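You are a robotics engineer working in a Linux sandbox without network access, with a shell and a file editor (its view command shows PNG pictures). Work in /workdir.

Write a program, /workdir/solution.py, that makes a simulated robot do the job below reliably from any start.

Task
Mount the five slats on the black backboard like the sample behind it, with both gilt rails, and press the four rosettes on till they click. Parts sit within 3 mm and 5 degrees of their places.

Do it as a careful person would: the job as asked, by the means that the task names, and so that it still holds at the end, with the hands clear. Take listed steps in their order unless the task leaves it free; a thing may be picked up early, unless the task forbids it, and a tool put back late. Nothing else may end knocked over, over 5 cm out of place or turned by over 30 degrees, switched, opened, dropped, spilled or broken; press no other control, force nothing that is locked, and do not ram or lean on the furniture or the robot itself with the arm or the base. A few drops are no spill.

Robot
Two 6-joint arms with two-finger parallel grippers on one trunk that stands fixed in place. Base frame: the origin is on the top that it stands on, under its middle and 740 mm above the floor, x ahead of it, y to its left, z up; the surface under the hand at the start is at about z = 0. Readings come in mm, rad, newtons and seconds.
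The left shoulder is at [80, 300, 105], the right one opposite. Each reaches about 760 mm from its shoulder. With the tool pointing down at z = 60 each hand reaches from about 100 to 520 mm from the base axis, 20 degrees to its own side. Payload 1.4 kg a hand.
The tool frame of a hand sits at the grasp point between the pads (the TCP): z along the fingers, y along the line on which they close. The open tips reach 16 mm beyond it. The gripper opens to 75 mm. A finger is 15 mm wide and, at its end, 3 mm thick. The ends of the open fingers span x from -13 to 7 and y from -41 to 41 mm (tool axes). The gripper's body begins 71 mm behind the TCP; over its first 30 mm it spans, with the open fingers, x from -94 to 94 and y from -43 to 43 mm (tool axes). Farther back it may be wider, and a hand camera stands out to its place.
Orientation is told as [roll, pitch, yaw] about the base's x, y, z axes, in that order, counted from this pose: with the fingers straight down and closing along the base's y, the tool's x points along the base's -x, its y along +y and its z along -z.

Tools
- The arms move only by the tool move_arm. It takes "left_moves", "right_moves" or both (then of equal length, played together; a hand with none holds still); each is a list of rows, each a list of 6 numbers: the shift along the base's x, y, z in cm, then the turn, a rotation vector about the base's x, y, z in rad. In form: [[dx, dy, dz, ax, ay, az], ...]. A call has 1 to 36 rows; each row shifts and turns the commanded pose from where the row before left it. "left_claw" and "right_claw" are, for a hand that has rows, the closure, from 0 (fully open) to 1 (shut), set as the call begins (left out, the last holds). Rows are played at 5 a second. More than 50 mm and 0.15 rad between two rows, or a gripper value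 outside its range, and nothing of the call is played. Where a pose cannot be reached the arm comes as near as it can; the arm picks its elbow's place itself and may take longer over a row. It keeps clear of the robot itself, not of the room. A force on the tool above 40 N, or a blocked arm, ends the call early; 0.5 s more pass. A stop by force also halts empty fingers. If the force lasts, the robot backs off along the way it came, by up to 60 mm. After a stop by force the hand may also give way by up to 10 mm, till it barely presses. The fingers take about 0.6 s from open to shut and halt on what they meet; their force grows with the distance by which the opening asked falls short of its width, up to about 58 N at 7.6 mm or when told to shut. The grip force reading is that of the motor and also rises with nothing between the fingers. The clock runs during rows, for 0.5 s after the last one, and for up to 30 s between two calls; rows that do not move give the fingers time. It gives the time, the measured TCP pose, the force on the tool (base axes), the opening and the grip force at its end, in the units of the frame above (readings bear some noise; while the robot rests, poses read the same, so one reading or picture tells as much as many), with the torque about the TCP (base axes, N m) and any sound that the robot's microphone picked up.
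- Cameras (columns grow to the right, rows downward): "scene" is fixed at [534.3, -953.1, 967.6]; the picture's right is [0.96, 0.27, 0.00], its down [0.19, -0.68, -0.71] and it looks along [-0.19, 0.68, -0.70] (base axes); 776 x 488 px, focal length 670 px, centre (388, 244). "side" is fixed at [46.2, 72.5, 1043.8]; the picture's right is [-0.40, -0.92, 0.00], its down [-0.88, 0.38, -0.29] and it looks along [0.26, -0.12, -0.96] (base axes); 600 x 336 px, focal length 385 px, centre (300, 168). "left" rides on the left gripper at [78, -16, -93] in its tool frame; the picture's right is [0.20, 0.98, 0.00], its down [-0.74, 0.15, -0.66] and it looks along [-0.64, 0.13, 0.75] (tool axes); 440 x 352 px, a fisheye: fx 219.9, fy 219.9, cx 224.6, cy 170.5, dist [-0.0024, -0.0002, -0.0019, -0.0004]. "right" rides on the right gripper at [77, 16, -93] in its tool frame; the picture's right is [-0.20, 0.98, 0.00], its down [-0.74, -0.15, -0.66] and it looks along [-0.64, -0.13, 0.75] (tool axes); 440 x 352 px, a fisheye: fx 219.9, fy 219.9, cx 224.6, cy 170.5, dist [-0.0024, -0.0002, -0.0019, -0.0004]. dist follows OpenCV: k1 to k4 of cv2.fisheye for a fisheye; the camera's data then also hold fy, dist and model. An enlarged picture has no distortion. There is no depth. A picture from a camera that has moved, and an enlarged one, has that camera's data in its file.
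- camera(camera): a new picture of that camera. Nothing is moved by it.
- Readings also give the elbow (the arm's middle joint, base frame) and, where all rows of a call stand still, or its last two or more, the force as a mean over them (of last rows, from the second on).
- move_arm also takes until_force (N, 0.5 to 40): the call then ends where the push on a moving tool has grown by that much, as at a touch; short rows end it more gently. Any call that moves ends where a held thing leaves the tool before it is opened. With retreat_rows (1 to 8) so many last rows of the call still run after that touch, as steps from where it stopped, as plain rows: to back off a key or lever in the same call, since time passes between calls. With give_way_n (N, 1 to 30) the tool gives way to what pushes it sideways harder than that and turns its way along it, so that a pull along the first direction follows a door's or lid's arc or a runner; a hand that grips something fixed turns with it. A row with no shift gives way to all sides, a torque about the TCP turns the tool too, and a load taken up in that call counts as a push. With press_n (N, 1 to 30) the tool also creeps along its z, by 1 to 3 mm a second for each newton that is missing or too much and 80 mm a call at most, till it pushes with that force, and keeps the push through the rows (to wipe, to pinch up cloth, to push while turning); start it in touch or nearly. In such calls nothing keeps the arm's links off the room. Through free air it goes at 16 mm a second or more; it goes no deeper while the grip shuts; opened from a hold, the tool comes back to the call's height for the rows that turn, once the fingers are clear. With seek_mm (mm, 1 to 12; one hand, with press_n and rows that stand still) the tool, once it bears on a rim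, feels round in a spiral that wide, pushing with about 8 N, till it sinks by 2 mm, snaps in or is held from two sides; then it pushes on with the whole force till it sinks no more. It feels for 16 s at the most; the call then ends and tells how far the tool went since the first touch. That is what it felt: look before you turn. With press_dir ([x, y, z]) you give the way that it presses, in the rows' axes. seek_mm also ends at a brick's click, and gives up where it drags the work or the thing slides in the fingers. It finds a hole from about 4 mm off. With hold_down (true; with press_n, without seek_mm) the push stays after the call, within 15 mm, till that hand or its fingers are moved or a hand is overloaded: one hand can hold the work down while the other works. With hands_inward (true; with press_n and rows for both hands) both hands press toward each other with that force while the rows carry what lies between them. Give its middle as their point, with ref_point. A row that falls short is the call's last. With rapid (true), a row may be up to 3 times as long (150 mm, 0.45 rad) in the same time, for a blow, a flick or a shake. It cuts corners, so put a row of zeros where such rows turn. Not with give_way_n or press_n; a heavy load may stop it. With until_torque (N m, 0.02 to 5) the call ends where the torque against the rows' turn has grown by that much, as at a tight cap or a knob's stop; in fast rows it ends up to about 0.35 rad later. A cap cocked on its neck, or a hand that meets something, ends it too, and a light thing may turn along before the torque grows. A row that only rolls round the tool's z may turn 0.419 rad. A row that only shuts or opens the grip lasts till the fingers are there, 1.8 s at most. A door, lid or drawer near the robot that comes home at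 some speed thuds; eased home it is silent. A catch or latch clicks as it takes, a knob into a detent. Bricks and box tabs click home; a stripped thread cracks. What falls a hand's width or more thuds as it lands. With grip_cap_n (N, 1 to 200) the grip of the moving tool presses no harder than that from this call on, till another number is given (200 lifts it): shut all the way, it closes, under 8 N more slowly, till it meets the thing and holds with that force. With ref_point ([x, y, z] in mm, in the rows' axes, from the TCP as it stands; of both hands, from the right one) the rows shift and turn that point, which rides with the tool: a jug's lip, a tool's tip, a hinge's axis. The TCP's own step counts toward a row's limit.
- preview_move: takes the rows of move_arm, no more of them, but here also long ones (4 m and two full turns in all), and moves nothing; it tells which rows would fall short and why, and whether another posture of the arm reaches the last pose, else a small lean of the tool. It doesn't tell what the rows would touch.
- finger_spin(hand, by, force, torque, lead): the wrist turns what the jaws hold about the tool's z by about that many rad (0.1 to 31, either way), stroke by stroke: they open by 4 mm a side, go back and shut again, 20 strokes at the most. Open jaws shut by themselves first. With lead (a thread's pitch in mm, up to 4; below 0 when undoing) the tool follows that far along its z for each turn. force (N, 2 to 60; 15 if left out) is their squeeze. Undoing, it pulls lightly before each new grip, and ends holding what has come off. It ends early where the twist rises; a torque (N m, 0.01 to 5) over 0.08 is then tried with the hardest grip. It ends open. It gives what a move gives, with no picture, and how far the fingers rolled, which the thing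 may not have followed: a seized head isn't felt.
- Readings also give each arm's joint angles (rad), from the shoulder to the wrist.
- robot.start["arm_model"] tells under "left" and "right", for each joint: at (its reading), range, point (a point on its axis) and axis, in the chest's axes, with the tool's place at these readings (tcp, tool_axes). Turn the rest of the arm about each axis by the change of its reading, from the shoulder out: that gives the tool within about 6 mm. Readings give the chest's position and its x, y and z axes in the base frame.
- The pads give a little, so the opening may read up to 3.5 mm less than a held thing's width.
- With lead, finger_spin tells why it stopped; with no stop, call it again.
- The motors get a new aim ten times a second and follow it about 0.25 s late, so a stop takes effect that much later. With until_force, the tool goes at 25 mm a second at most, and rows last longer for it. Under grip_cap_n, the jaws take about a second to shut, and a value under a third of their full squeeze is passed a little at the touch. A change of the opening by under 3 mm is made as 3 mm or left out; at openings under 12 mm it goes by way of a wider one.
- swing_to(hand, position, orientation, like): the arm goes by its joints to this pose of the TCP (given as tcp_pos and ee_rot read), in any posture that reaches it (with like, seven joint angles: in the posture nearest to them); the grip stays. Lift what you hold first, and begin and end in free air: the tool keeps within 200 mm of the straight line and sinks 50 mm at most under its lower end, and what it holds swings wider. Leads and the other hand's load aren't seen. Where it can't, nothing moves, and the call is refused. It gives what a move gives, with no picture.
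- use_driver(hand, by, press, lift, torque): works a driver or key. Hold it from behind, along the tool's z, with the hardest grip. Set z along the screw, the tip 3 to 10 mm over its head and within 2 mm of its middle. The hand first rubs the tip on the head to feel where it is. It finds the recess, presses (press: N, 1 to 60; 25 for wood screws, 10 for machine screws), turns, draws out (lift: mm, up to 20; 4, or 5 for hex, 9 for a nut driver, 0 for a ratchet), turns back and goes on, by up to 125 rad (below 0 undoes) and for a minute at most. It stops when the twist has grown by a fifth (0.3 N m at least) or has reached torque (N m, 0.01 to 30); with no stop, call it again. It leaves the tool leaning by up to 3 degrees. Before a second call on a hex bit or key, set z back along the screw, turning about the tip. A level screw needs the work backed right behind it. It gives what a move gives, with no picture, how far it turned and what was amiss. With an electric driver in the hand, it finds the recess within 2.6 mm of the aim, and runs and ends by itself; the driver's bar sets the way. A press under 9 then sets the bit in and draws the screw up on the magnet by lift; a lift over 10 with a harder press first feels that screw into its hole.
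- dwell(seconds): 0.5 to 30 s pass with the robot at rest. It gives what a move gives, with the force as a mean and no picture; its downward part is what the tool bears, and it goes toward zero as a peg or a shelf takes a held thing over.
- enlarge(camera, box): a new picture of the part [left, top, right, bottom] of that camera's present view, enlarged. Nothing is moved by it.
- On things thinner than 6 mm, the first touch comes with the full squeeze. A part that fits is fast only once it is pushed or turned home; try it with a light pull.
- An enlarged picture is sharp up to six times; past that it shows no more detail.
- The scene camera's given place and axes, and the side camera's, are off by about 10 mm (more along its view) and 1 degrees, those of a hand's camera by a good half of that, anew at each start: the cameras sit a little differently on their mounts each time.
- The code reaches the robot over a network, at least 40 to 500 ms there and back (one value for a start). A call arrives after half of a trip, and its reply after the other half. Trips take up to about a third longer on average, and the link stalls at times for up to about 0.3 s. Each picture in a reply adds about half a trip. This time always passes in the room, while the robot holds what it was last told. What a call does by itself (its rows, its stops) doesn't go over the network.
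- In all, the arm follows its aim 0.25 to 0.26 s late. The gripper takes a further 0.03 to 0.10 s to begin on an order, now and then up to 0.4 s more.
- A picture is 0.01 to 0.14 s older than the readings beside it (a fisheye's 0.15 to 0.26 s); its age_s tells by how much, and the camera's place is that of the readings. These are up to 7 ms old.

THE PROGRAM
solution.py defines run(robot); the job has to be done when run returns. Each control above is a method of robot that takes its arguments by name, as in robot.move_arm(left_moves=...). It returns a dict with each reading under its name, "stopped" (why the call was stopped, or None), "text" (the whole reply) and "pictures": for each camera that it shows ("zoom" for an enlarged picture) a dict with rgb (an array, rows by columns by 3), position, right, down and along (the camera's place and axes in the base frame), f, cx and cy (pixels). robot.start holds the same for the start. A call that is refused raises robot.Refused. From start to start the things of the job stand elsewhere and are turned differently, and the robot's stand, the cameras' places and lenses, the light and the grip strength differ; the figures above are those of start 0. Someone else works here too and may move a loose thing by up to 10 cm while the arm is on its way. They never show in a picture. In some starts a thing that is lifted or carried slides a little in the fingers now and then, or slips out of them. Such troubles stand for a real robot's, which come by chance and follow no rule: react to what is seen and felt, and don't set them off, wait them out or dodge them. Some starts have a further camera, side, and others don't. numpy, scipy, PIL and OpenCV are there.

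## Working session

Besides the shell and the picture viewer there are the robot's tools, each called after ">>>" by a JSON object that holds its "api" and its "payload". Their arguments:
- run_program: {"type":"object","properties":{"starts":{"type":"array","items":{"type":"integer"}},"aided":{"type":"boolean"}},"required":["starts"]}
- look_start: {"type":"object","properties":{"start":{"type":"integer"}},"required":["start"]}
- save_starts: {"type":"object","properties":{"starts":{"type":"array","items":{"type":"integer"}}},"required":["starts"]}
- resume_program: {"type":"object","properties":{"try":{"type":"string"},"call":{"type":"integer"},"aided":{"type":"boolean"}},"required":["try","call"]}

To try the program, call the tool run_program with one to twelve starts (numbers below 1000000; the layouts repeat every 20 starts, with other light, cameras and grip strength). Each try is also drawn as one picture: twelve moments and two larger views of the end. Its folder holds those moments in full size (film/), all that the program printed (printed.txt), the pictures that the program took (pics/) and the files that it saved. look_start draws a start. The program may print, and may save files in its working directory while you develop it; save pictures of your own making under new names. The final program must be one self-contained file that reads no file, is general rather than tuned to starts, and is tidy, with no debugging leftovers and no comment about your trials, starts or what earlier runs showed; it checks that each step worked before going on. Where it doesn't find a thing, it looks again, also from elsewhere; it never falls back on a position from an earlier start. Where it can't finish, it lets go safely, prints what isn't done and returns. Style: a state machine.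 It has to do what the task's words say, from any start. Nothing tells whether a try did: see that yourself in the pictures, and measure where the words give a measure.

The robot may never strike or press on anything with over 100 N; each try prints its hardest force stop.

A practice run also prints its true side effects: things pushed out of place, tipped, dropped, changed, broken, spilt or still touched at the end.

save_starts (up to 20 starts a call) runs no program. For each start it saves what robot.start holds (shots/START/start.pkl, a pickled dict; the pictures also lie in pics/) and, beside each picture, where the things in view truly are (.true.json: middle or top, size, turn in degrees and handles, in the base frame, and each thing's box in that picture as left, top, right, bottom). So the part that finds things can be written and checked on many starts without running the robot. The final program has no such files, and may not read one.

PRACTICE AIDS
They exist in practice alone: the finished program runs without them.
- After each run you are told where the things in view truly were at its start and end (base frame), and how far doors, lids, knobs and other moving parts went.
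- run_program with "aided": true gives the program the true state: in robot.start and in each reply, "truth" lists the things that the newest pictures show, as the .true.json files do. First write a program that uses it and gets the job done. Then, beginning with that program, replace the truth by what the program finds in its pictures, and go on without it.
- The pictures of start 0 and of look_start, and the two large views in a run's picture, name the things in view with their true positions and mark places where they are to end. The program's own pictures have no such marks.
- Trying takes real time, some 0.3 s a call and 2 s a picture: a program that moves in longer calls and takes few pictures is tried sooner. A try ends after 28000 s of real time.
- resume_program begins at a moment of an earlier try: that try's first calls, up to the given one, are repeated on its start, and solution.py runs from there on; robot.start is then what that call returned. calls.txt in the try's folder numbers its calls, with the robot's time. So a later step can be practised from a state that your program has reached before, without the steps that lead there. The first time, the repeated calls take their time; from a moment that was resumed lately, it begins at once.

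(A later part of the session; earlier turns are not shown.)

```bash
cd /workdir && cat src/d_arm.py src/e_seeing.py
```

```text
# ----------------------------------------------------------------------------
# The arms
# ----------------------------------------------------------------------------

STILL = np.zeros(6)


class Linkage:
    """An arm's joints as the robot describes them, in the robot's base frame."""

    # Rough masses of the links (kg), and the last joint that carries each.
    masses = ((1.4, 1), (1.0, 2), (0.8, 3), (0.9, 5))

    def __init__(self, start, hand):
        model = start["arm_model"][hand]
        chest = pose(start["chest position"], np.array(start["chest axes"]).T)
        self.moving = [index for index, (low, high) in enumerate(model["range"]) if high > low]
        self.rest = np.array(model["at"])[self.moving]
        self.limits = np.array(model["range"])[self.moving].T
        self.points = apply(chest, model["point"])[self.moving]
        self.axes = unit(np.array(model["axis"])[self.moving] @ chest[:3, :3].T)
        self.rest_tool = chest @ pose(model["tcp"], Rotation.from_matrix(np.array(model["tool_axes"]).T).as_matrix())

    def chain(self, angles):
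        """The tool's pose, and each joint's point and axis."""
        frame, points, axes = np.eye(4), [], []
        for point, axis, turn in zip(self.points, self.axes, angles - self.rest):
            points.append(apply(frame, point))
            axes.append(frame[:3, :3] @ axis)
            turned = rotation(axis * turn)
            frame = frame @ pose(point - turned @ point, turned)
        return frame @ self.rest_tool, np.array(points), np.array(axes)

    def tool(self, angles):
        return self.chain(angles)[0]

    def load(self, angles):
        """The torque of the arm's own weight on each joint, in N m."""
        tool, points, axes = self.chain(angles)
        middles = [points[1:3].mean(axis=0), points[2:4].mean(axis=0), points[4], 0.6 * points[5] + 0.4 * tool[:3, 3]]
        torques, sideways = np.zeros(len(angles)), np.c_[axes[:, 1], -axes[:, 0]]
        for middle, (mass, last) in zip(middles, self.masses):
            torques[:last + 1] += 9.8e-3 * mass * ((middle - points)[:, :2] * sideways).sum(axis=1)[:last + 1]
        return torques

    def heading(self, place):
        """The direction from the shoulder to a place."""
        return np.arctan2(*(place - self.points[0])[1::-1])

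    def solve(self, goal, margin):
        """Joint angles for a tool pose that keep a margin to their limits, and by how much they miss it."""
        angles = self.rest.copy()
        angles[0] += self.axes[0, 2] * (self.heading(goal[:3, 3]) - self.heading(self.rest_tool[:3, 3]))
        for _ in range(25):
            tool, points, axes = self.chain(angles)
            miss = np.r_[goal[:3, 3] - tool[:3, 3], 200 * rotation_vector(goal[:3, :3] @ tool[:3, :3].T)]
            jacobian = np.c_[np.cross(axes, tool[:3, 3] - points), 200 * axes].T
            step = np.linalg.solve(jacobian.T @ jacobian + 50 * np.eye(len(angles)), jacobian.T @ miss)
            step *= min(1.0, 0.6 / (np.abs(step).max() + 1e-9))
            previous, angles = angles, np.clip(angles + step, self.limits[0] + margin, self.limits[1] - margin)
            if np.abs(angles - previous).max() < 1e-4:
                break
        return angles, norm(miss)


class Arm:
    """One arm with its gripper and camera, steered in the world frame."""

    # Doubt in the joints' zeros, their give under load, the base's pose and the hand's mounting.
    doubts = np.array([[0.04] * 6, [0.01] * 6, [30, 30, 3, 0.006, 0.006, 0.05], [1.5, 1.5, 1.5, 0.008, 0.008, 0.008]])
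    # A fading shake frees the joints from their friction and centres their play.
    shake = np.array([3.5, -2.8, 2.2, -1.7, 1.3, -0.9, 0.5, 0.0])
    foot = Solid(ring(63, 0, 12), ring(60, 165, 12))
    trunk = Solid(grid([-80, 20], [-50, 50], [0, 500]))

    def __init__(self, robot, hand):
        self.robot, self.hand = robot, hand
        self.side = 1 if hand == "left" else -1
        self.linkage = Linkage(robot.start, hand)
        self.reading = robot.start
        self.base = np.eye(4)
        self.errors = np.zeros(self.doubts.shape)
        self.sightings = []
        self.pictures = [Picture(robot.start["pictures"][hand])]
        roll, pitch, yaw = self.read("ee_rot")
        self.told_eye = inv(tool_pose(self.read("tcp_pos"), yaw, -pitch, roll)) @ self.pictures[0].told_pose
        self.eye = self.told_eye
        self.lens = Solid(apply(self.eye, grid([-11, 11], [-11, 11], [1, -21])), grid([-15], [-8, 8], [-112, -135]))
        self.held = None
        self.grip = None
        self.way_down = []
        self.clicked = False

    def read(self, name):
        return np.array(self.reading[f"{self.hand}_{name}"])

    @property
    def angles(self):
        return self.read("joint angles")[self.linkage.moving]

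    @property
    def opening(self):
        return float(self.read("width"))

    @property
    def tool(self):
        return self.tool_at(self.angles, self.errors)

    def tool_at(self, angles, errors):
        zeros, give, base, mounting = errors
        bent = angles + zeros + give * self.linkage.load(angles)
        return nudged(nudged(self.base, base) @ self.linkage.tool(bent), mounting)

    def solve(self, goal, margin=0.03):
        """The joint readings at which the tool truly stands at the goal, and by how much they miss it."""
        zeros, give, base, mounting = self.errors
        bent, miss = self.linkage.solve(inv(nudged(self.base, base)) @ goal @ inv(nudged(np.eye(4), mounting)), margin)
        angles = bent - zeros
        for _ in range(2):
            angles = bent - zeros - give * self.linkage.load(angles)
        return angles, miss

    def robot_solids(self):
        """The foot of this arm and the trunk, which the hands have to keep clear of."""
        foot = pose(self.linkage.points[0] * [1, 1, 0])
        base = nudged(self.base, self.errors[2])
        return [(self.foot, base @ foot), (self.trunk, base)]

    def heading(self, frame):
        """The world direction from the shoulder to a pose."""
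        return np.arctan2(*(frame[:3, 3] - apply(self.base, self.linkage.points[0]))[1::-1])

    def find_fingers(self):
        """Measures how the camera sits on the hand, from the open fingers in the pictures so far."""
        picture = self.pictures[0].with_colours(np.mean([each.smooth for each in self.pictures], axis=0))
        outline, told = Gripper.outline(Gripper.full_opening), inv(self.told_eye)
        shifts = grid(*[np.arange(-15, 15.1, 1.5)] * 3)
        pixels = picture.project(apply(told, outline.points + shifts[:, None]))
        across = 1.5 * edge_normals(picture, outline.moved(told))
        contrast = np.tanh((picture.colours(pixels + across) - picture.colours(pixels - across)) @ BRIGHT / 8)
        guess = told @ pose(shifts[contrast.mean(axis=1).argmax()])
        fit = fit_outline([picture], lambda _: outline, guess, [6, 6, 6, 0.008, 0.008, 0.008], (2, 1.5, 1, 0.7), told)
        self.eye = inv(fit.pose)

    def calibrate(self, camera):
        """Fits the arm's errors to the camera poses measured on the backboard, with this one added."""
        self.sightings.append((self.angles, camera))
        self.find_fingers()

        def misses(scaled):
            errors = scaled.reshape(self.doubts.shape) * self.doubts
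            twists = [twist_between(self.tool_at(angles, errors) @ self.eye, seen) / np.repeat([0.5, 0.003], 3)
                      for angles, seen in self.sightings]
            return np.concatenate(twists + [scaled])

        solution = least_squares(misses, (self.errors / self.doubts).ravel(), loss="soft_l1", f_scale=2.0, max_nfev=8)
        self.errors = solution.x.reshape(self.doubts.shape) * self.doubts

    def between(self, start, end, stride):
        """Poses on the straight way from start to end that turn the wrist the way it can."""
        first, last = (np.r_[frame[:3, 3], tool_angles(frame)] for frame in (start, end))
        for values, frame in ((first, start), (last, end)):
            values[3] = self.heading(frame) + wrapped(values[3] - self.heading(frame))
        count = int(max(norm((last - first)[:3]) / stride, norm((last - first)[3:]) / 0.1)) + 1
        return [tool_pose(values[:3], *values[3:]) for values in np.linspace(first, last, count + 1)[1:]]

    def play(self, rows, opening=None, **options):
        """Plays rows of base-frame steps (mm, rad), till their end or till a call is stopped."""
        if opening is not None:
            options[f"{self.hand}_claw"] = float(np.clip(1 - opening / Gripper.full_opening, 0, 1))
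        rows = np.array(rows, float) * [0.1, 0.1, 0.1, 1, 1, 1]
        for first in range(0, len(rows), 36):
            self.reading = self.robot.move_arm(**{f"{self.hand}_moves": rows[first:first + 36].tolist()}, **options)
            self.clicked |= re.search(r"heard.*(snap|click)", self.reading["text"]) is not None
            if self.reading["stopped"]:
                break

    def rows_to(self, goals, stride):
        here, told, rows = self.tool, self.linkage.tool(self.angles), []
        for goal in goals:
            for step in self.between(here, goal, stride):
                previous, told = told, self.linkage.tool(self.solve(step)[0])
                row = np.r_[told[:3, 3] - previous[:3, 3], rotation_vector(told @ inv(previous))]
                count = int(max(norm(row[:3]) / 45, norm(row[3:]) / 0.14)) + 1
                rows += [row / count] * count
            here = goal
        return rows

    def shaking(self):
        way = np.array([1.0, self.side, 0.8, 0.002, 0.002, 0.005 * self.side])
        return [STILL] + [row for step in np.diff(self.shake, prepend=0.0) for row in (step * way, STILL)]

    def move(self, *goals, stride=30.0, settle=False, opening=None):
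        """Moves the tool through the goals; gives whether it got near the last one."""
        self.way_down = []
        self.play(self.rows_to(goals, stride) + (self.shaking() if settle else []) + [STILL] * 2, opening)
        return not self.reading["stopped"] and norm((self.tool - goals[-1])[:3, 3]) < 20.0

    def descend(self, *goals, stride):
        """Moves the tool down through the goals; gives by how much something held it up."""
        rows = self.rows_to(goals, stride)
        self.way_down += rows
        self.play(rows + self.shaking() + [STILL] * 2)
        return self.tool[2, 3] - goals[-1][2, 3]

    def back_up(self):
        """Takes the last descent back, and with it the push on whatever held the tool up."""
        rows, self.way_down = [-row for row in self.way_down[::-1]], []
        self.play(rows + [STILL] * 2)

    def press_home(self):
        """Presses down, harder and harder, till a click is heard."""
        self.clicked = False
        for force in (18, 30):
            if not self.clicked:
                self.play([STILL] * 10, press_n=force, press_dir=[0, 0, -1])
        if not self.clicked:
            self.play([np.r_[-1.5 * UP, 0, 0, 0]] * 12 + [STILL] * 2)

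    def ease_off(self):
        """Takes back a downward push, which outlasts the call that made it."""
        for _ in range(6):
            push = self.read("ft_force")[2]
            if push < 5.0:
                break
            self.play([np.r_[push / 5 * UP, 0, 0, 0]] * 3 + [STILL] * 2)

    def set_opening(self, opening):
        self.play([STILL] * 3, opening)

    def photograph(self):
        return Picture(self.robot.camera(camera=self.hand)["pictures"][self.hand])

    def enlarge(self, box):
        return Picture(self.robot.enlarge(camera=self.hand, box=[int(edge) for edge in box])["pictures"]["zoom"])


# ----------------------------------------------------------------------------
# What is known of the scene, and looking at it
# ----------------------------------------------------------------------------

@dataclass(eq=False)
class Part:
    """A part of the job: the seats it may take, where it was last seen, and the seat it is on."""

    shape: object
    seats: list
    pose: np.ndarray = None
    seat: np.ndarray = None
    clicked: bool = False
    tries: int = 0
    failed_grasps: Counter = field(default_factory=Counter)
    false_places: list = field(default_factory=list)


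class Scene:
    def __init__(self):
        self.parts = []
        self.sample = Sample.behind_board
        self.sample_parts = ([(Rail(), seat) for seat in Backboard.rail_seats()]
                             + [(Rosette(), seat) for seat in Backboard.rosette_seats()])

    def sample_solids(self):
        return ([(solid, self.sample) for solid in (Sample.stand, Sample.panel, Sample.prop, Sample.wall)]
                + [(shape.solid, self.sample @ Sample.board @ seat) for shape, seat in self.sample_parts])

    def part_solids(self, without=()):
        return [(part.shape.solid, part.pose) for part in self.parts if part.pose is not None and part not in without]

    def mounted(self):
        return [part for part in self.parts if part.seat is not None]

    def free_seats(self, part):
        taken = [other.seat for other in self.mounted() if other is not part]
        return [seat for seat in part.seats if not any(np.allclose(seat, other) for other in taken)]


class View:
    """What a hand's camera sees from where its arm stands."""

    def __init__(self, arm, scene):
        self.arm, self.scene = arm, scene
        self.pictures = [arm.photograph()]
        self.tool = arm.tool
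        opening = max(arm.opening, arm.held.shape.width - 1 if arm.held else 0)
        self.hand = Gripper.fingers(opening) + [Gripper.body]

    @property
    def camera(self):
        return self.tool @ self.arm.eye

    def aim(self, goal):
        """The goal as the arm has to be told it, given where this view puts the tool."""
        return self.arm.tool @ inv(self.tool) @ goal

    def zoom(self, points, border=10):
        """Adds an enlarged picture of the given world points."""
        picture = self.pictures[0]
        pixels = picture.project(apply(inv(self.camera), points))
        low, high = pixels.min(axis=0) - border, pixels.max(axis=0) + border
        side = np.clip((high - low).max(), 76, 230)
        corner = np.clip((low + high - side) / 2, 0, picture.size - side)
        self.pictures.append(self.arm.enlarge(np.r_[corner, corner + side]))

    def unhidden(self, points, camera, solids, with_held=True):
        """Which world points neither the hand nor the given solids hide from the camera."""
        tool = camera @ inv(self.arm.eye)
        blockers = [(solid, tool, 1.5) for solid in self.hand]
        blockers += [(solid, raised(frame, -1.5), 1.0) for solid, frame in solids]
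        if self.arm.held and with_held:
            blockers.append((self.arm.held.shape.solid, tool @ self.arm.grip, 2.0))
        shown = np.ones(len(points), bool)
        for solid, frame, margin in blockers:
            back = inv(frame)
            shown &= ~solid.hides(apply(back, camera[:3, 3]), apply(back, points), margin)
        return shown

    def shown(self, points, camera, part=None):
        solids = self.scene.part_solids(without=(part, self.arm.held)) + [(Sample.stand, self.scene.sample)]
        return self.unhidden(points, camera, solids, part is not self.arm.held)

    def edges(self, shape, frame, camera, part=None):
        """The visible outline, in the world, of a shape that stands at the frame."""
        outline = shape.outline(apply(inv(frame), camera[:3, 3])).moved(frame)
        return outline.only(self.shown(outline.points, camera, part))

    def fit(self, edges_from, guess, spread, slack):
        """Fits a body's world pose; edges_from(camera) gives its outline when it stands at the guess."""
        fit = fit_outline(self.pictures, lambda seen: edges_from(guess @ inv(seen)).moved(inv(guess)),
                          inv(self.camera) @ guess, spread, slack)
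        return Fit(self.camera @ fit.pose, fit.support, fit.count)

    def paint_match(self, part, frame):
        """How well the colours where the part would stand are its own, from 0 to 1."""
        picture, patch = self.pictures[0], part.shape.patches[0]
        spots = grid(np.linspace(patch.start, patch.end, 24), np.linspace(-0.5, 0.5, 9) * patch.width, [10.0])
        points = apply(frame, spots[patch.distance(spots) < -3])
        pixels = picture.project(apply(inv(self.camera), points))
        pixels = pixels[picture.shows(pixels) & self.shown(points, self.camera, part)]
        return paint_share(picture.colours(pixels[None]), patch.paint).mean() if len(pixels) > 8 else 0.0

    def measure(self, part, guess, *searches):
        """The part's world pose, or None if it isn't there. The searches are tried in turn till one
        is clear; each gives the doubt in the guess, and how far from it edges are looked for."""
        fits = []
        for spread, reach in searches:
            slack = [step for step in (14.0, 10.0, 7.0, 4.5, 3.0, 2.0, 1.2, 0.7) if step <= reach]
            for start in (guess @ flat_pose(0, 0, 0, turn) for turn in part.shape.phases):
                fit = self.fit(lambda camera: self.edges(part.shape, start, camera, part), start, spread, slack)
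                if fit.support > 0.45 and fit.count > 25 and self.paint_match(part, fit.pose) > 0.3:
                    fits.append(fit)
            if any(fit.support > 0.7 for fit in fits):
                break
        return max(fits, key=lambda fit: fit.support).pose if fits else None

    def register(self, doubt=3.0, slack=(4.0, 2.5, 1.5, 0.8)):
        """Corrects the tool's pose by the backboard and what is mounted on it; gives the fit."""
        def landmarks(camera):
            return Outline.joined([self.edges(Backboard, np.eye(4), camera)]
                                  + [self.edges(part.shape, part.pose, camera, part)
                                     for part in self.scene.mounted() if part is not self.arm.held])

        fit = self.fit(landmarks, np.eye(4), doubt * np.array([1, 1, 1, 0.003, 0.003, 0.003]), slack)
        if fit.support > 0.5 and fit.count > 40:
            self.tool = inv(fit.pose) @ self.tool
            return True
        return False

    def stud_spots(self):
        """The pixels of small warm spots on a grey ground."""
        colours = self.pictures[0].smooth
        spots = cv2.morphologyEx((colours @ WARM).astype(np.float32), cv2.MORPH_TOPHAT, np.ones((17, 17))) > 13
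        warmth = (colours[..., 0] - colours[..., 2]) / (colours[..., 0] + colours[..., 2] + 10)
        grey = cv2.blur((np.abs(warmth) < 0.11).astype(np.float32), (21, 21))
        _, _, stats, middles = cv2.connectedComponentsWithStats(spots.astype(np.uint8))
        area = stats[:, cv2.CC_STAT_AREA]
        return middles[(area > 5) & (area < 500) & (grey[tuple(middles.astype(int).T[::-1])] > 0.4)]

    def find_backboard(self, reach):
        """Corrects the tool's pose by the pattern of pins, which is looked for within reach."""
        picture, camera, spots = self.pictures[0], self.camera, self.stud_spots()
        rays = picture.rays(spots) @ camera[:3, :3].T
        spots, rays = spots[rays[:, 2] < -0.3], rays[rays[:, 2] < -0.3]
        places = camera[:3, 3] + rays * (Backboard.studs[0, 2] - camera[2, 3]) / rays[:, 2:]

        def gaps(board):
            return picture.project(apply(inv(camera) @ board, Backboard.studs))[:, None] - spots

        def agreement(board, tolerance=3.5):
            return np.exp(-(norm(gaps(board), axis=2).min(axis=1) / tolerance) ** 2).sum()

        def refined(board):
            twist = np.zeros(6)
            for gate in (14, 9, 5):
                apart = norm(gaps(nudged(board, twist)), axis=2)
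                near = np.flatnonzero(apart.min(axis=1) < gate)
                pairs = near, apart[near].argmin(axis=1)
                twist = least_squares(lambda x: np.r_[gaps(nudged(board, x))[pairs].ravel(), x / [15, 15, 10, .06, .06, .1]],
                                      twist, loss="soft_l1", max_nfev=10).x
            return nudged(board, twist)

        guesses = [pose(place) @ flat_pose(0, 0, 0, yaw) @ pose(-pin) for place in places
                   for pin in Backboard.studs[:len(Backboard.pins)] for yaw in (-0.08, 0.0, 0.08)]
        guesses = sorted((board for board in guesses if norm(board[:3, 3]) < reach), key=lambda board: -agreement(board, 10))
        if not guesses:
            return False
        board = max(map(refined, guesses[:12]), key=agreement)
        neighbours = [refined(board @ pose([0, step, 0])) for step in (54, -54) if reach > 54]
        board, *others = sorted([board] + neighbours, key=agreement, reverse=True)
        if agreement(board) < (max(agreement(others[0]) + 1.2, 7.5) if others else 4.5):
            return False
        self.tool = inv(board) @ self.tool
        return self.register(doubt=10.0)

    def read_sample(self):
        """Finds the sample and gives its slats' colours from left to right, or None."""
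        picture, colours = self.pictures[0], list(Slat.lengths)
        robes = np.array([apply(Sample.board @ seat, grid([-25, -15, 15, 25], [-13, 0, 13], [THICKNESS]))
                          for seat in Backboard.slat_seats()])

        def reading(stand):
            seen = picture.colours(picture.project(apply(inv(self.camera) @ stand, robes)))
            shares = np.array([paint_share(seen, colour).mean(axis=1) for colour in colours]).T
            columns, order = linear_sum_assignment(-shares)
            return shares[columns, order], [colours[index] for index in order]

        stands = [pose(shift) @ Sample.behind_board for shift in grid(range(-60, 61, 10), range(-90, 91, 6), [0])]
        stand = max(stands, key=lambda each: reading(each)[0].sum() - norm(each - Sample.behind_board) / 200)
        shares, order = reading(stand)
        if shares.min() < 0.25:
            return None
        slats = [(Slat(colour), seat) for colour, seat in zip(order, Backboard.slat_seats())]

        def outline(camera):
            pieces = [(shape, stand @ Sample.board @ seat) for shape, seat in slats + self.scene.sample_parts]
            outlines = []
            for shape, frame in pieces[:7]:
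                edges = shape.outline(apply(inv(frame), camera[:3, 3])).moved(frame)
                others = [(other.solid, place) for other, place in pieces if other is not shape]
                outlines.append(edges.only(self.unhidden(edges.points, camera, others)))
            return Outline.joined(outlines)

        fit = self.fit(outline, stand, [20, 20, 2, 0.005, 0.005, 0.05], (12.0, 8.0, 5.0, 3.0, 2.0))
        self.scene.sample = flat_pose(*fit.pose[:2, 3], 0, yaw_of(fit.pose))
        return order


class TableMap:
    """The table seen from above, pieced together from the sharpest views of each spot."""

    step = 3.0

    def __init__(self, scene):
        xs, ys = np.arange(-270, 430, self.step), np.arange(-570, 571, self.step)
        self.scene = scene
        self.points = grid(xs, ys, [THICKNESS]).reshape(len(xs), len(ys), 3)
        self.points[self.covered(Backboard.slab, np.eye(4), 0.0), 2] += Backboard.face
        for part in scene.mounted():
            self.points[self.covered(part.shape.solid, part.pose, 7.0), 2] = part.pose[2, 3] + 2 * THICKNESS
        self.colours = np.zeros(self.points.shape, np.float32)
        self.sharpness = np.zeros(self.points.shape[:2])

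    def covered(self, solid, frame, margin):
        """The spots that a flat body covers."""
        spots = apply(inv(frame), self.points.reshape(-1, 3)) * [1, 1, 0] + 4 * UP
        return solid.distance(spots).reshape(self.points.shape[:2]) < margin

    def add(self, view):
        picture, camera = view.pictures[0], view.camera
        seen = apply(inv(camera), self.points)
        pixels = picture.project(seen)
        sharpness = camera[2, 3] / norm(seen, axis=2) ** 3
        better = picture.shows(pixels) & (sharpness > np.maximum(self.sharpness, 2e-6))
        sample = [(solid, raised(frame, 3.0)) for solid, frame in self.scene.sample_solids()]
        better[better] = view.unhidden(self.points[better], camera, sample)
        self.colours[better] = picture.colours(pixels)[better]
        self.sharpness[better] = sharpness[better]

    def find(self, part):
        """Where the map looks most like the part, away from the other parts, and how alike (1 at best)."""
        shape, trust = part.shape, np.ones(self.sharpness.shape)
        for other in self.scene.parts:
            if other is not part and other.pose is not None:
                trust[self.covered(other.shape.solid, other.pose, 3.0)] = 0.0
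        for place in part.false_places:
            trust[self.covered(shape.solid, place, 3.0)] *= 0.7
        shares = [paint_share(self.colours, patch.paint) * trust for patch in shape.patches]
        reach = int((np.abs(shape.solid.corners).max() + 14) / self.step)
        offsets = grid(*[np.arange(-reach, reach + 1) * self.step] * 2, [0]).reshape(2 * reach + 1, -1, 3)
        found, best = None, 0.25
        for yaw in shape.yaws:
            score = 0.0
            for patch, share in zip(shape.patches, shares):
                distance = patch.distance(offsets @ rotation(yaw * UP))
                inside, around = distance < -1.5, (distance > 4) & (distance < 12)
                stencil = patch.weight * (inside / inside.sum() - 1.3 * around / around.sum())
                score = score + cv2.filter2D(share, -1, stencil.astype(np.float32), borderType=cv2.BORDER_CONSTANT)
            spot = np.unravel_index(score.argmax(), score.shape)
            if score[spot] > best:
                found, best = flat_pose(*self.points[spot] - THICKNESS * UP, yaw), score[spot]
        return found, best
```

```bash
cd /workdir && cat src/f_planning.py dev/hooks.py dev/tr.sh dev/off.py
```

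```text
# ----------------------------------------------------------------------------
# Planning: which arm takes a part how, and where it puts it
# ----------------------------------------------------------------------------

LIFT_HEIGHT = 48.0
TRAVEL_HEIGHT = 88.0
CLEAR_OF_SAMPLE = 105.0
FINGER_ROOM = 5.5


@dataclass
class Transfer:
    """One arm's carrying a part to a target, which lies on a seat or is a stop on the way."""

    arm: Arm
    grasp: Grasp
    source: np.ndarray
    target: np.ndarray
    seat: np.ndarray
    cost: float


def backed_off(tool, height):
    """A pose so much higher: straight up at first, then back along the fingers."""
    return nudged(raised(tool, min(height, 10.0)), [0, 0, max(height - 10.0, 0.0) / tool[2, 2], 0, 0, 0])


def way_out(tool, scene):
    """The poses that lead from a working pose up into free air, away from the sample."""
    rise = max(LIFT_HEIGHT - tool[2, 3], 0.0)
    lifted = backed_off(tool, rise)
    x, y, z = lifted[:3, 3]
    free = [min(x, scene.sample[0, 3] - CLEAR_OF_SAMPLE), y, max(z, TRAVEL_HEIGHT)]
    return [raised(tool, min(rise, 10.0)), lifted, pose(free, tool[:3, :3])]


class Planner:
    """Plans the next transfer of one part in the scene as it stands."""

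    def __init__(self, arms, scene, part):
        self.arms, self.scene, self.part = arms, scene, part
        self.solids = (Backboard.solids() + scene.sample_solids() + scene.part_solids(without=(part,))
                       + [solid for arm in arms for solid in arm.robot_solids()])
        self.backs = [inv(frame) for _, frame in self.solids]
        self.skins = [apply(frame, solid.skin()) for solid, frame in self.solids]
        self.tops = np.array([skin[:, 2].max() for skin in self.skins])
        opening = part.shape.width + 2 * FINGER_ROOM
        self.tips = Gripper.fingers(opening, 0, 3)
        self.hand = Gripper.fingers(opening, 2) + [Gripper.body, Gripper.wrist]
        self.known_costs = {}

    def clearance(self, bodies, frame, floor):
        """How near the bodies at the frame come to the things that stand higher than the floor."""
        corners = apply(frame, np.vstack([body.corners for body in bodies]))
        low, high, back = corners.min(axis=0) - 15, corners.max(axis=0) + 15, inv(frame)
        nearest = 15.0 if floor else min(15.0, corners[:, 2].min())
        for index in np.flatnonzero(self.tops > max(floor, low[2])):
            nearest = min(nearest, self.solids[index][0].distance(apply(self.backs[index], corners)).min())
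            skin = self.skins[index]
            close = apply(back, skin[((skin > low) & (skin < high)).all(axis=1)])
            nearest = min([nearest] + [body.distance(close).min() for body in bodies if len(close)])
        return nearest

    def working_cost(self, arm, tool, floor):
        """How awkward it is for the arm to work at a tool pose; infinite if it can't."""
        key = (arm.hand, tool.round(2).tobytes())
        if key not in self.known_costs:
            self.known_costs[key] = np.inf
            angles, miss = arm.solve(tool, margin=0.08)
            above, lifted, free = way_out(tool, self.scene)
            if miss < 1.0 and max(arm.solve(step)[1] for step in (lifted, free)) < 4.0:
                slack = np.minimum(angles - arm.linkage.limits[0], arm.linkage.limits[1] - angles)
                hand = self.hand + [arm.lens, Gripper.motor(angles[5])]
                room = min(min(self.clearance(self.tips, step, floor + 4), self.clearance(hand, step, 0) / 2)
                           for step in [tool, above, lifted] + arm.between(lifted, free, 25.0))
                if room > -3.0:
                    self.known_costs[key] = 25 * np.maximum(0.4 - slack, 0).sum() + max(7.0 - room, 0) ** 2 / 3
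        return self.known_costs[key]

    def best_transfer(self, source, targets, on_seat):
        """The least awkward transfer from a pose to one of the targets, or None."""
        shape, best, limit = self.part.shape, None, np.inf
        for grasp, arm in itertools.product(sorted(shape.grasps, key=lambda each: each.cost), self.arms):
            if grasp.cost >= limit or (on_seat and grasp.cost > 2.0 and shape.pressed):
                break
            taking = grasp.cost + self.working_cost(arm, source @ grasp.pose, source[2, 3])
            taking += 5.0 * self.part.failed_grasps[grasp] * (source is self.part.pose)
            for target, turn in itertools.product(targets, shape.turns) if taking < limit else ():
                turned = target @ flat_pose(0, 0, 0, turn)
                tool = turned @ grasp.pose
                yaw = tool_angles(tool)[0]
                facing = abs(wrapped(yaw - arm.heading(tool))) / 10
                # A red rosette can't be told from a red slat, so the camera should look past it outward.
                facing += 10 * max(-np.sin(yaw) * np.sign(target[1, 3]), 0) * (on_seat and shape.pressed)
                cost = taking + facing + self.working_cost(arm, tool, target[2, 3])
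                if cost < limit:
                    best, limit = Transfer(arm, grasp, source, turned, target if on_seat else None, cost), cost
        return best

    def stops(self):
        """Free places where the part can be laid down to be taken anew, by either arm."""
        body = [self.part.shape.solid]
        return [stop for stop in self.part.shape.stops if self.clearance(body, stop, stop[2, 3] + 4) > 3.0]

    def next_transfer(self):
        """The first transfer of the cheapest route to a seat, or None if there is no route."""
        seats, start = self.scene.free_seats(self.part), self.part.pose
        routes, best, limit = [(0.0, None, start)], None, np.inf
        for _ in range(3):
            for cost, first, place in routes:
                last = self.best_transfer(place, seats, on_seat=True)
                if last and cost + last.cost < limit:
                    best, limit = first or last, cost + last.cost
            onward = []
            for stop in self.stops():
                legs = [(cost + 6.0 + leg.cost, first or leg, stop) for cost, first, place in routes
                        if cost + 6.0 < limit and place is not stop and (leg := self.best_transfer(place, [stop], False))]
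                onward += [min(legs, key=lambda route: route[0])] if legs else []
            routes = onward
        return best


# ---- development hooks (not part of the final program) ----
import sys as _sys, pickle as _pk, os as _os, time as _time, traceback as _tb
np.set_printoptions(precision=2, suppress=True, linewidth=220)
_F = open('trace.txt', 'w'); _os.makedirs('ov', exist_ok=True)
class _Log:
    def __init__(s, robot):
        s.r = robot; s.start = robot.start; s.items = [('start', {}, robot.start)]; s.Refused = robot.Refused; s.t = 0
    def __getattr__(s, n):
        def f(**k):
            r = getattr(s.r, n)(**k); s.items.append((n, k, r)); s.t = r.get('time_s', s.t)
            if n == 'move_arm':
                odd = [l for l in r['text'].split('\n') if not any(l.startswith(p) for p in ('time_s', 'left_', 'right_', 'chest', 'head pan', 'left joints allow', 'right joints allow'))]
                h = 'left' if 'left_moves' in k else 'right'
                _say('   mv', h[0], len(k[h + '_moves']), {a: b for a, b in k.items() if 'moves' not in a}, r[h + '_tcp_pos'], 'w', r[h + '_width'], 'F', r.get(h + '_mean force'), r['stopped'] or '', ' | '.join(odd))
            return r
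        return f
_R = [None]
def _say(*a):
    print(f'[{len(_R[0].items) - 1} {_R[0].t:.0f}s]', *a, file=_F); _F.flush()
def _p(M): return None if M is None else np.r_[M[:3, 3], np.degrees(Rotation.from_matrix(M[:3, :3]).as_euler('xyz'))]
def _draw(p, o):
    sc = 2 if p.fisheye is not None else 1.6
    im = cv2.resize(np.clip(p.rgb * 1.2, 0, 255).astype('u1'), None, fx=sc, fy=sc, interpolation=cv2.INTER_CUBIC)
    for u in p.project(o.points):
        if np.abs(u).max() < 3000: cv2.circle(im, tuple(np.round(((u + .5) * sc - .5) * 8).astype(int)), 7, (0, 255, 255), -1, cv2.LINE_AA, 3)
    return im
_fo = fit_outline; _n = [0]; _sup = []
def fit_outline(pictures, outline_for, *a, **k):
    f = _fo(pictures, outline_for, *a, **k); o = outline_for(f.pose).moved(f.pose); _n[0] += 1
    if len(o.points): cv2.imwrite(f'ov/{len(_R[0].items) - 1:03d}_{_n[0]:03d}.jpg', np.hstack([_draw(p, o)[:704] for p in pictures])[..., ::-1])
    _sup.append(int(100 * f.support)); _say('      fit', _n[0], round(f.support, 2), f.count); return f
def _wrap(cls, name, after):
    g = getattr(cls, name)
    def f(self, *a, **k):
        pre = getattr(self, 'tool', None) if cls is View else None
        n = len(_sup); r = g(self, *a, **k); self._k = len(_sup) - n; after(self, r, pre, *a); return r
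    setattr(cls, name, f)
_wrap(View, 'measure', lambda s, r, pre, part, guess, *a: _say('    measure', part.shape.name, _p(r), 'd', None if r is None else _p(inv(guess) @ r), 'paint', None if r is None else int(100 * s.paint_match(part, r)), 'sup', _sup[len(_sup) - s._k:]))
_wrap(View, 'register', lambda s, r, pre, *a: _say('    register', r, _sup[-1], s.tool[:3, 3] - pre[:3, 3], np.degrees(rotation_vector(s.tool @ inv(pre)))))
_wrap(View, 'find_backboard', lambda s, r, pre, *a: _say('    board', r, s.tool[:3, 3] - pre[:3, 3], np.degrees(rotation_vector(s.tool @ inv(pre)))))
_wrap(View, 'read_sample', lambda s, r, pre: _say('    sample', r, _p(s.scene.sample)))
_wrap(Arm, 'calibrate', lambda s, r, pre, *a: _say('    calib', np.std([twist_between(s.tool_at(q, s.errors) @ s.eye, c) * [1, 1, 1, 57, 57, 57] for q, c in s.sightings], axis=0), 'eye', s.eye[:3, 3] - s.told_eye[:3, 3], 'mount', s.errors[3, :3], 'base', _p(nudged(s.base, s.errors[2]))))
_wrap(TableMap, 'find', lambda s, r, pre, part: (_say('    find', part.shape.name, _p(r[0]), f'likeness={100*r[1]:.0f}'), cv2.imwrite(f'ov/{len(_R[0].items) - 1:03d}_map.png', s.colours[::-1, ::-1, ::-1].astype('u1'))))
_wrap(Job, 'note_place', lambda s, r, pre, part, f: _say('    note', part.shape.name, 'SEATED' if part.seat is not None else 'loose'))
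_wrap(Planner, 'next_transfer', lambda s, r, pre: _say('    plan', s.part.shape.name, r and (r.arm.hand, 'pick', (s.part.pose @ r.grasp.pose)[:3, 3], np.degrees(tool_angles(s.part.pose @ r.grasp.pose)), 'to', _p(r.target), np.degrees(tool_angles(r.target @ r.grasp.pose)), r.seat is not None, round(float(r.cost), 1))))
_hm = hole_misses
def hole_misses(*a):
    r = _hm(*a)
    if _sys._getframe(1).f_code.co_name in ('align', 'lower', 'still_home'): _say('    misses', (apply(a[1], a[0].holes) - apply(a[2], a[0].holes)).ravel())
    return r
for _s in State:
    if _s is not State.DONE:
        def _mk(name, g):
            def f(self):
                t = _time.process_time(); _say(name.upper(), self.part.shape.name if self.part else '')
                keep = [(a, a.robot) for a in self.arms]
                if name in _SAVE:
                    for a, _ in keep: a.robot = None
                    _pk.dump(_dump(self), open(f'job_{len(_R[0].items) - 1:03d}_{name}.pkl', 'wb'))
                    for a, r in keep: a.robot = r
                r = g(self)
                if _STOP(self, name, r): return State.DONE
                return r
            return f
        setattr(Job, _s.name.lower(), _mk(_s.name.lower(), getattr(Job, _s.name.lower())))
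def _dump(job):
    return dict(arms=[{k: v for k, v in vars(a).items() if k in ('base', 'errors', 'eye', 'told_eye', 'sightings')} for a in job.arms], sample=job.scene.sample,
                parts=[(p.shape.name, p.seats, p.pose, p.seat) for p in job.scene.parts], start={k: v for k, v in _START[0].items() if k != 'pictures'})
_SAVE = ('choose',); _START = [None]
def _STOP(job, name, nxt): return False
def run(robot):
    R = _R[0] = _Log(robot); _START[0] = robot.start
    try:
        if _RESUME:
            d = _pk.load(open(_RESUME, 'rb')); _START[0] = d['start']
            pics = _pk.load(open(_os.path.dirname(_RESUME) + '/start.pkl', 'rb'))
            R.start = pics; job = Job(R); job.parked = set()
            for a, v in zip(job.arms, d['arms']): vars(a).update(v); a.set_opening(a.opening); a.reading = R.items[-1][2]
            job.scene.sample = d['sample']
            job.scene.parts = [Part(Slat(n.split()[0]) if 'slat' in n else Rail() if 'rail' in n else Rosette(), *rest) for n, *rest in d['parts']]
            for p in job.scene.parts: p.clicked = p.shape.pressed and p.seat is not None
            _pk.dump(pics, open('start.pkl', 'wb'))
            state = State.CHOOSE
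            while state is not State.DONE: state = getattr(job, state.name.lower())()
        else:
            _pk.dump(dict(robot.start), open('start.pkl', 'wb')); Job(R).run()
    except Exception:
        _say(_tb.format_exc()); print(_tb.format_exc())
    finally:
        _pk.dump(R.items, open('log.pkl', 'wb'))
_RESUME = None
#!/bin/bash
# usage: tr.sh RUN from to [pattern]: compact trace
f=$(ls -d /workdir/runs/$1_*)/trace.txt
grep -v '  fit' $f | awk -v a=$2 -v b=$3 '{i=substr($1,2)+0; if(i>=a&&i<=b)print}' | grep -E "${4:-.}" | sed -E 's/ +/ /g; s/array//g; s/\[ /[/g; s/ \]/]/g; s/^\[([0-9]+) [0-9]+s\]/\1/; s/\{\} //; s/(left|right)_claw/c/; s/([0-9]\.[0-9])[0-9]+/\1/g; s/stops so far.*N//' | cut -c1-${W:-170}
# offline helpers: rebuild views from a run's log
import pickle,glob,types,sys,time
for f in sorted(glob.glob('/workdir/src/[a-g]_*.py')): exec(open(f).read())
np.set_printoptions(precision=2,suppress=True,linewidth=220)
def rundir(run): return glob.glob(f'/workdir/runs/{run}_*')[0]
class Replay:
    def __init__(s,run):
        s.dir=rundir(run);s.L=pickle.load(open(s.dir+'/log.pkl','rb'));s.start=pickle.load(open(s.dir+'/start.pkl','rb'));s.i=0
    def camera(s,camera): return s.L[s.i][2]
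    def enlarge(s,camera,box): s.i+=1;return s.L[s.i][2]
    def job(s,i=10**9):
        job=Job(s);fs=[f for f in sorted(glob.glob(s.dir+'/job_*.pkl'),key=lambda f:int(f.split('_')[-2])) if int(f.split('_')[-2])<=i]
        if fs:
            d=pickle.load(open(fs[-1],'rb'))
            for a,v in zip(job.arms,d['arms']): vars(a).update(v)
            job.scene.sample=d['sample']
            job.scene.parts=[Part(Slat(n.split()[0]) if 'slat' in n else Rail() if 'rail' in n else Rosette(),*rest) for n,*rest in d['parts']]
        return job
    def view(s,job,i):
        h=s.L[i][1]['camera'];a=job.arms[h=='right'];s.i=i
        a.reading=[r for n,k,r in s.L[:i] if h+'_tcp_pos' in r][-1]
        return View(a,job.scene)
def P(M): return None if M is None else np.r_[M[:3,3],np.degrees(Rotation.from_matrix(M[:3,:3]).as_euler('xyz'))]
def draw(p,pts,sc=2,gain=1.2):
    im=cv2.resize(np.clip(p.rgb*gain,0,255).astype('u1'),None,fx=sc,fy=sc,interpolation=cv2.INTER_CUBIC)
    for u in p.project(pts):
        if np.abs(u).max()<3000: cv2.circle(im,tuple(np.round(((u+.5)*sc-.5)*8).astype(int)),7,(0,255,255),-1,cv2.LINE_AA,3)
    return im
```

```bash
cd /workdir && tail -3 solution.py && ls runs
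```

```text
        _pk.dump(R.items, open('log.pkl', 'wb'))
_RESUME = None
_RESUME='/workdir/runs/010_start17/job_213_choose.pkl'
002_start10
003_start10
004_start10
005_start4
006_start17
007_start17
008_start17
009_start17
010_start17
011_start17
012_start17
013_start17
```

>>> {"api": "resume_program", "payload": {"try": "runs/010_start17", "call": 317}}

```text
start 17: the program ran to its end; ended at 1878 s after 401 calls; force stops 0; side effects: none; picture: runs/014_start17/film.png
truly, at the start (base frame, mm): small red slat middle [231.0, -394.0, 6.0], turned -70.0 degrees; small blue slat middle [196.0, 143.0, 6.0], turned -88.0 degrees; small purple slat middle [308.0, -286.0, 6.0], turned -85.0 degrees; small green slat middle [232.0, 307.0, 6.0], turned -86.0 degrees; small orange slat middle [284.0, 206.0, 6.0], turned -92.0 degrees; gilt rail middle [429.0, 104.0, 6.0], turned -88.0 degrees; gilt rail middle [449.0, -257.0, 6.0], turned -86.0 degrees; red rosette middle [477.0, 79.0, 9.0], turned -27.0 degrees; red rosette middle [484.0, 199.0, 9.0], turned 80.0 degrees; red rosette middle [532.0, -265.0, 9.0], turned -66.0 degrees; red rosette middle [588.0, -286.0, 9.0], turned 97.0 degrees; brass thumb nut middle [414.0, -478.0, 8.0], turned 90.0 degrees; medium butterfly key middle [319.0, -477.0, 11.0], turned -86.0 degrees; brass thumb nut middle [414.0, -541.0, 8.0], turned 90.0 degrees; large butterfly key middle [214.0, -477.0, 11.0], turned -95.0 degrees; black backboard middle [279.0, -62.0, 29.0], turned -90.0 degrees
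truly, at the end (base frame, mm): small red slat middle [266.0, 47.0, 26.0], turned -90.0 degrees; small blue slat middle [273.0, -8.0, 26.0], turned -90.0 degrees; small purple slat middle [277.0, -62.0, 26.0], turned -90.0 degrees; small green slat middle [272.0, -115.0, 26.0], turned -90.0 degrees; small orange slat middle [267.0, -169.0, 26.0], turned -90.0 degrees; gilt rail middle [199.0, -62.0, 38.0], turned -90.0 degrees; gilt rail middle [294.0, -62.0, 38.0], turned -90.0 degrees; red rosette middle [477.0, 79.0, 9.0], turned -27.0 degrees; red rosette middle [199.0, 86.0, 53.0], turned -14.0 degrees; red rosette middle [294.0, -210.0, 53.0], turned -126.0 degrees; red rosette middle [294.0, 86.0, 53.0], turned 174.0 degrees; large butterfly key middle [214.0, -477.0, 11.0], turned -95.0 degrees; medium butterfly key middle [319.0, -477.0, 11.0], turned -86.0 degrees; pale batten middle [264.0, -543.0, 9.0], turned -89.0 degrees; brass thumb nut middle [414.0, -478.0, 8.0], turned 90.0 degrees; brass thumb nut middle [414.0, -541.0, 8.0], turned 90.0 degrees
Not done: a rosette is not mounted.
```

```bash
cd /workdir && dev/tr.sh 014 0 500 '[A-Z]{4}|plan|find|note|heard|Trace' | head -120
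```

```text
2 CHOOSE 
2 plan rosette ('left', 'pick', ([234. , 266. , 18.5]), ([90., -0., 0.]), 'to', ([-47.5, 148. , 44. , 0. , 0. , -90.]), ([-0., -0., 0.]), True, 1.0)
2 APPROACH rosette
7 note rosette loose
7 GRASP rosette
14 CARRY rosette
17 ALIGN rosette
25 LOWER rosette
28 PRESS rosette
29 mv l 10 {'press_n': 18, 'press_dir': [0, 0, -1]} [202.9, 88.9, 61.3] w 22.5 F [2.2, 0.4, 14.8] heard: snap
29 RELEASE rosette
31 mv l 5 [202.5, 89.1, 62.1] w 22.2 F [-0.0, 1.7, 5.4] heard: pop
32 mv l 5 [202.2, 89.4, 62.3] w 22.2 F [-1.2, 3.2, 0.8] heard: snap
36 note rosette SEATED
36 CHOOSE rosette
36 plan rosette ('right', 'pick', ([217.5, 153. , 16.6]), ([0., 37., 0.]), 'to', ([110., -235., 0., 0., 0., 0.]), ([0., 37., 0.]), False, 11.6)
36 APPROACH rosette
40 SEARCH rosette
44 find rosette [222. 138. 0. 0. 0. 0.] likeness=81
44 CHOOSE rosette
44 plan rosette ('right', 'pick', ([214.5, 138. , 16.6]), ([0., 37., 0.]), 'to', ([110., -235., 0., 0., 0., 0.]), ([0., 37., 0.]), False, 10.7)
44 APPROACH rosette
48 note rosette loose
48 CHOOSE rosette
48 plan rosette None
48 SEARCH rosette
52 find rosette [222. 138. 0. 0. 0. 0.] likeness=81
52 CHOOSE rosette
52 plan rosette ('right', 'pick', ([214.5, 138. , 16.6]), ([0., 37., 0.]), 'to', ([110., -235., 0., 0., 0., 0.]), ([0., 37., 0.]), False, 10.7)
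52 APPROACH rosette
56 note rosette loose
56 CHOOSE rosette
56 plan rosette None
56 SEARCH rosette
60 find rosette [222. 138. 0. 0. 0. 0.] likeness=80
60 CHOOSE rosette
60 plan rosette ('right', 'pick', ([275.5 , -206.1, 18.5]), ([-60., -0., 0.]), 'to', ([47.5, -148. , 44. , 0. , 0. , 60.]), ([0., -0., 0.]), True, 7.1)
60 APPROACH rosette
64 note rosette loose
64 CHOOSE rosette
64 plan rosette ('right', 'pick', ([283.9, -213.5, 7.2]), ([76.1, 35.6, -1.9]), 'to', ([110., -235., 0., 0., 0., -75.]), ([-0., 37., -0.]), False, 5.0)
64 APPROACH rosette
68 note rosette loose
68 GRASP rosette
72 CARRY rosette
75 ALIGN rosette
80 LOWER rosette
81 RELEASE rosette
85 note rosette loose
85 CHOOSE rosette
85 plan rosette ('right', 'pick', ([112.5, -236.7, 17.9]), ([-75. , 0.2, 0.0]), 'to', ([47.5, -148. , 44. , 0. , 0. , 0.]), ([0., -0., 0.]), True, 0.0)
85 APPROACH rosette
89 note rosette loose
89 GRASP rosette
96 CARRY rosette
98 ALIGN rosette
106 LOWER rosette
110 ALIGN rosette
115 LOWER rosette
119 ALIGN rosette
121 LOWER rosette
125 ALIGN rosette
127 LOWER rosette
131 CARRY rosette
134 ALIGN rosette
139 LOWER rosette
140 RELEASE rosette
144 note rosette loose
144 CHOOSE rosette
144 plan rosette ('right', 'pick', ([112.7, -236.5 , 17.9]), ([-30. , 0.4, 0.4]), 'to', ([47.5, -148. , 44. , 0. , 0. , -45.]), ([-0., -0., 0.]), True, 0.0)
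144 APPROACH rosette
148 note rosette loose
148 GRASP rosette
155 CARRY rosette
157 ALIGN rosette
165 LOWER rosette
169 ALIGN rosette
174 LOWER rosette
178 ALIGN rosette
180 LOWER rosette
184 ALIGN rosette
186 LOWER rosette
190 CARRY rosette
192 ALIGN rosette
197 LOWER rosette
198 RELEASE rosette
202 note rosette loose
202 CHOOSE rosette
202 plan rosette ('right', 'pick', ([112.7, -237.5, 17.1]), ([-15. , 0.0, -0.0]), 'to', ([47.5, -148. , 44. , 0. , 0. , -60.]), ([-0., -0., 0.]), True, 0.0)
202 APPROACH rosette
206 note rosette loose
206 GRASP rosette
210 CARRY rosette
212 ALIGN rosette
220 LOWER rosette
224 ALIGN rosette
226 LOWER rosette
230 ALIGN rosette
238 LOWER rosette
241 PRESS rosette
242 mv r 10 {'press_n': 18, 'press_dir': [0, 0, -1]} [296.6, -211.2, 59.7] w 22.5 F [2.3, 0.0, 14.7] heard: snap
242 RELEASE rosette
248 note rosette SEATED
248 CHOOSE rosette
248 plan rosette ('right', 'pick', ([334.3 , -228. , 17.9]), ([0., 20., 0.]), 'to', ([47.5, 148. , 44. , 0. , 0. , 60.]), ([60., 20., 0.]), True, 2.0)
248 APPROACH rosette
252 note rosette loose
252 GRASP rosette
259 CARRY rosette
261 ALIGN rosette
266 LOWER rosette
270 ALIGN rosette
281 LOWER rosette
285 ALIGN rosette
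299 LOWER rosette
303 ALIGN rosette
305 LOWER rosette
309 CARRY rosette
312 ALIGN rosette
317 LOWER rosette
```

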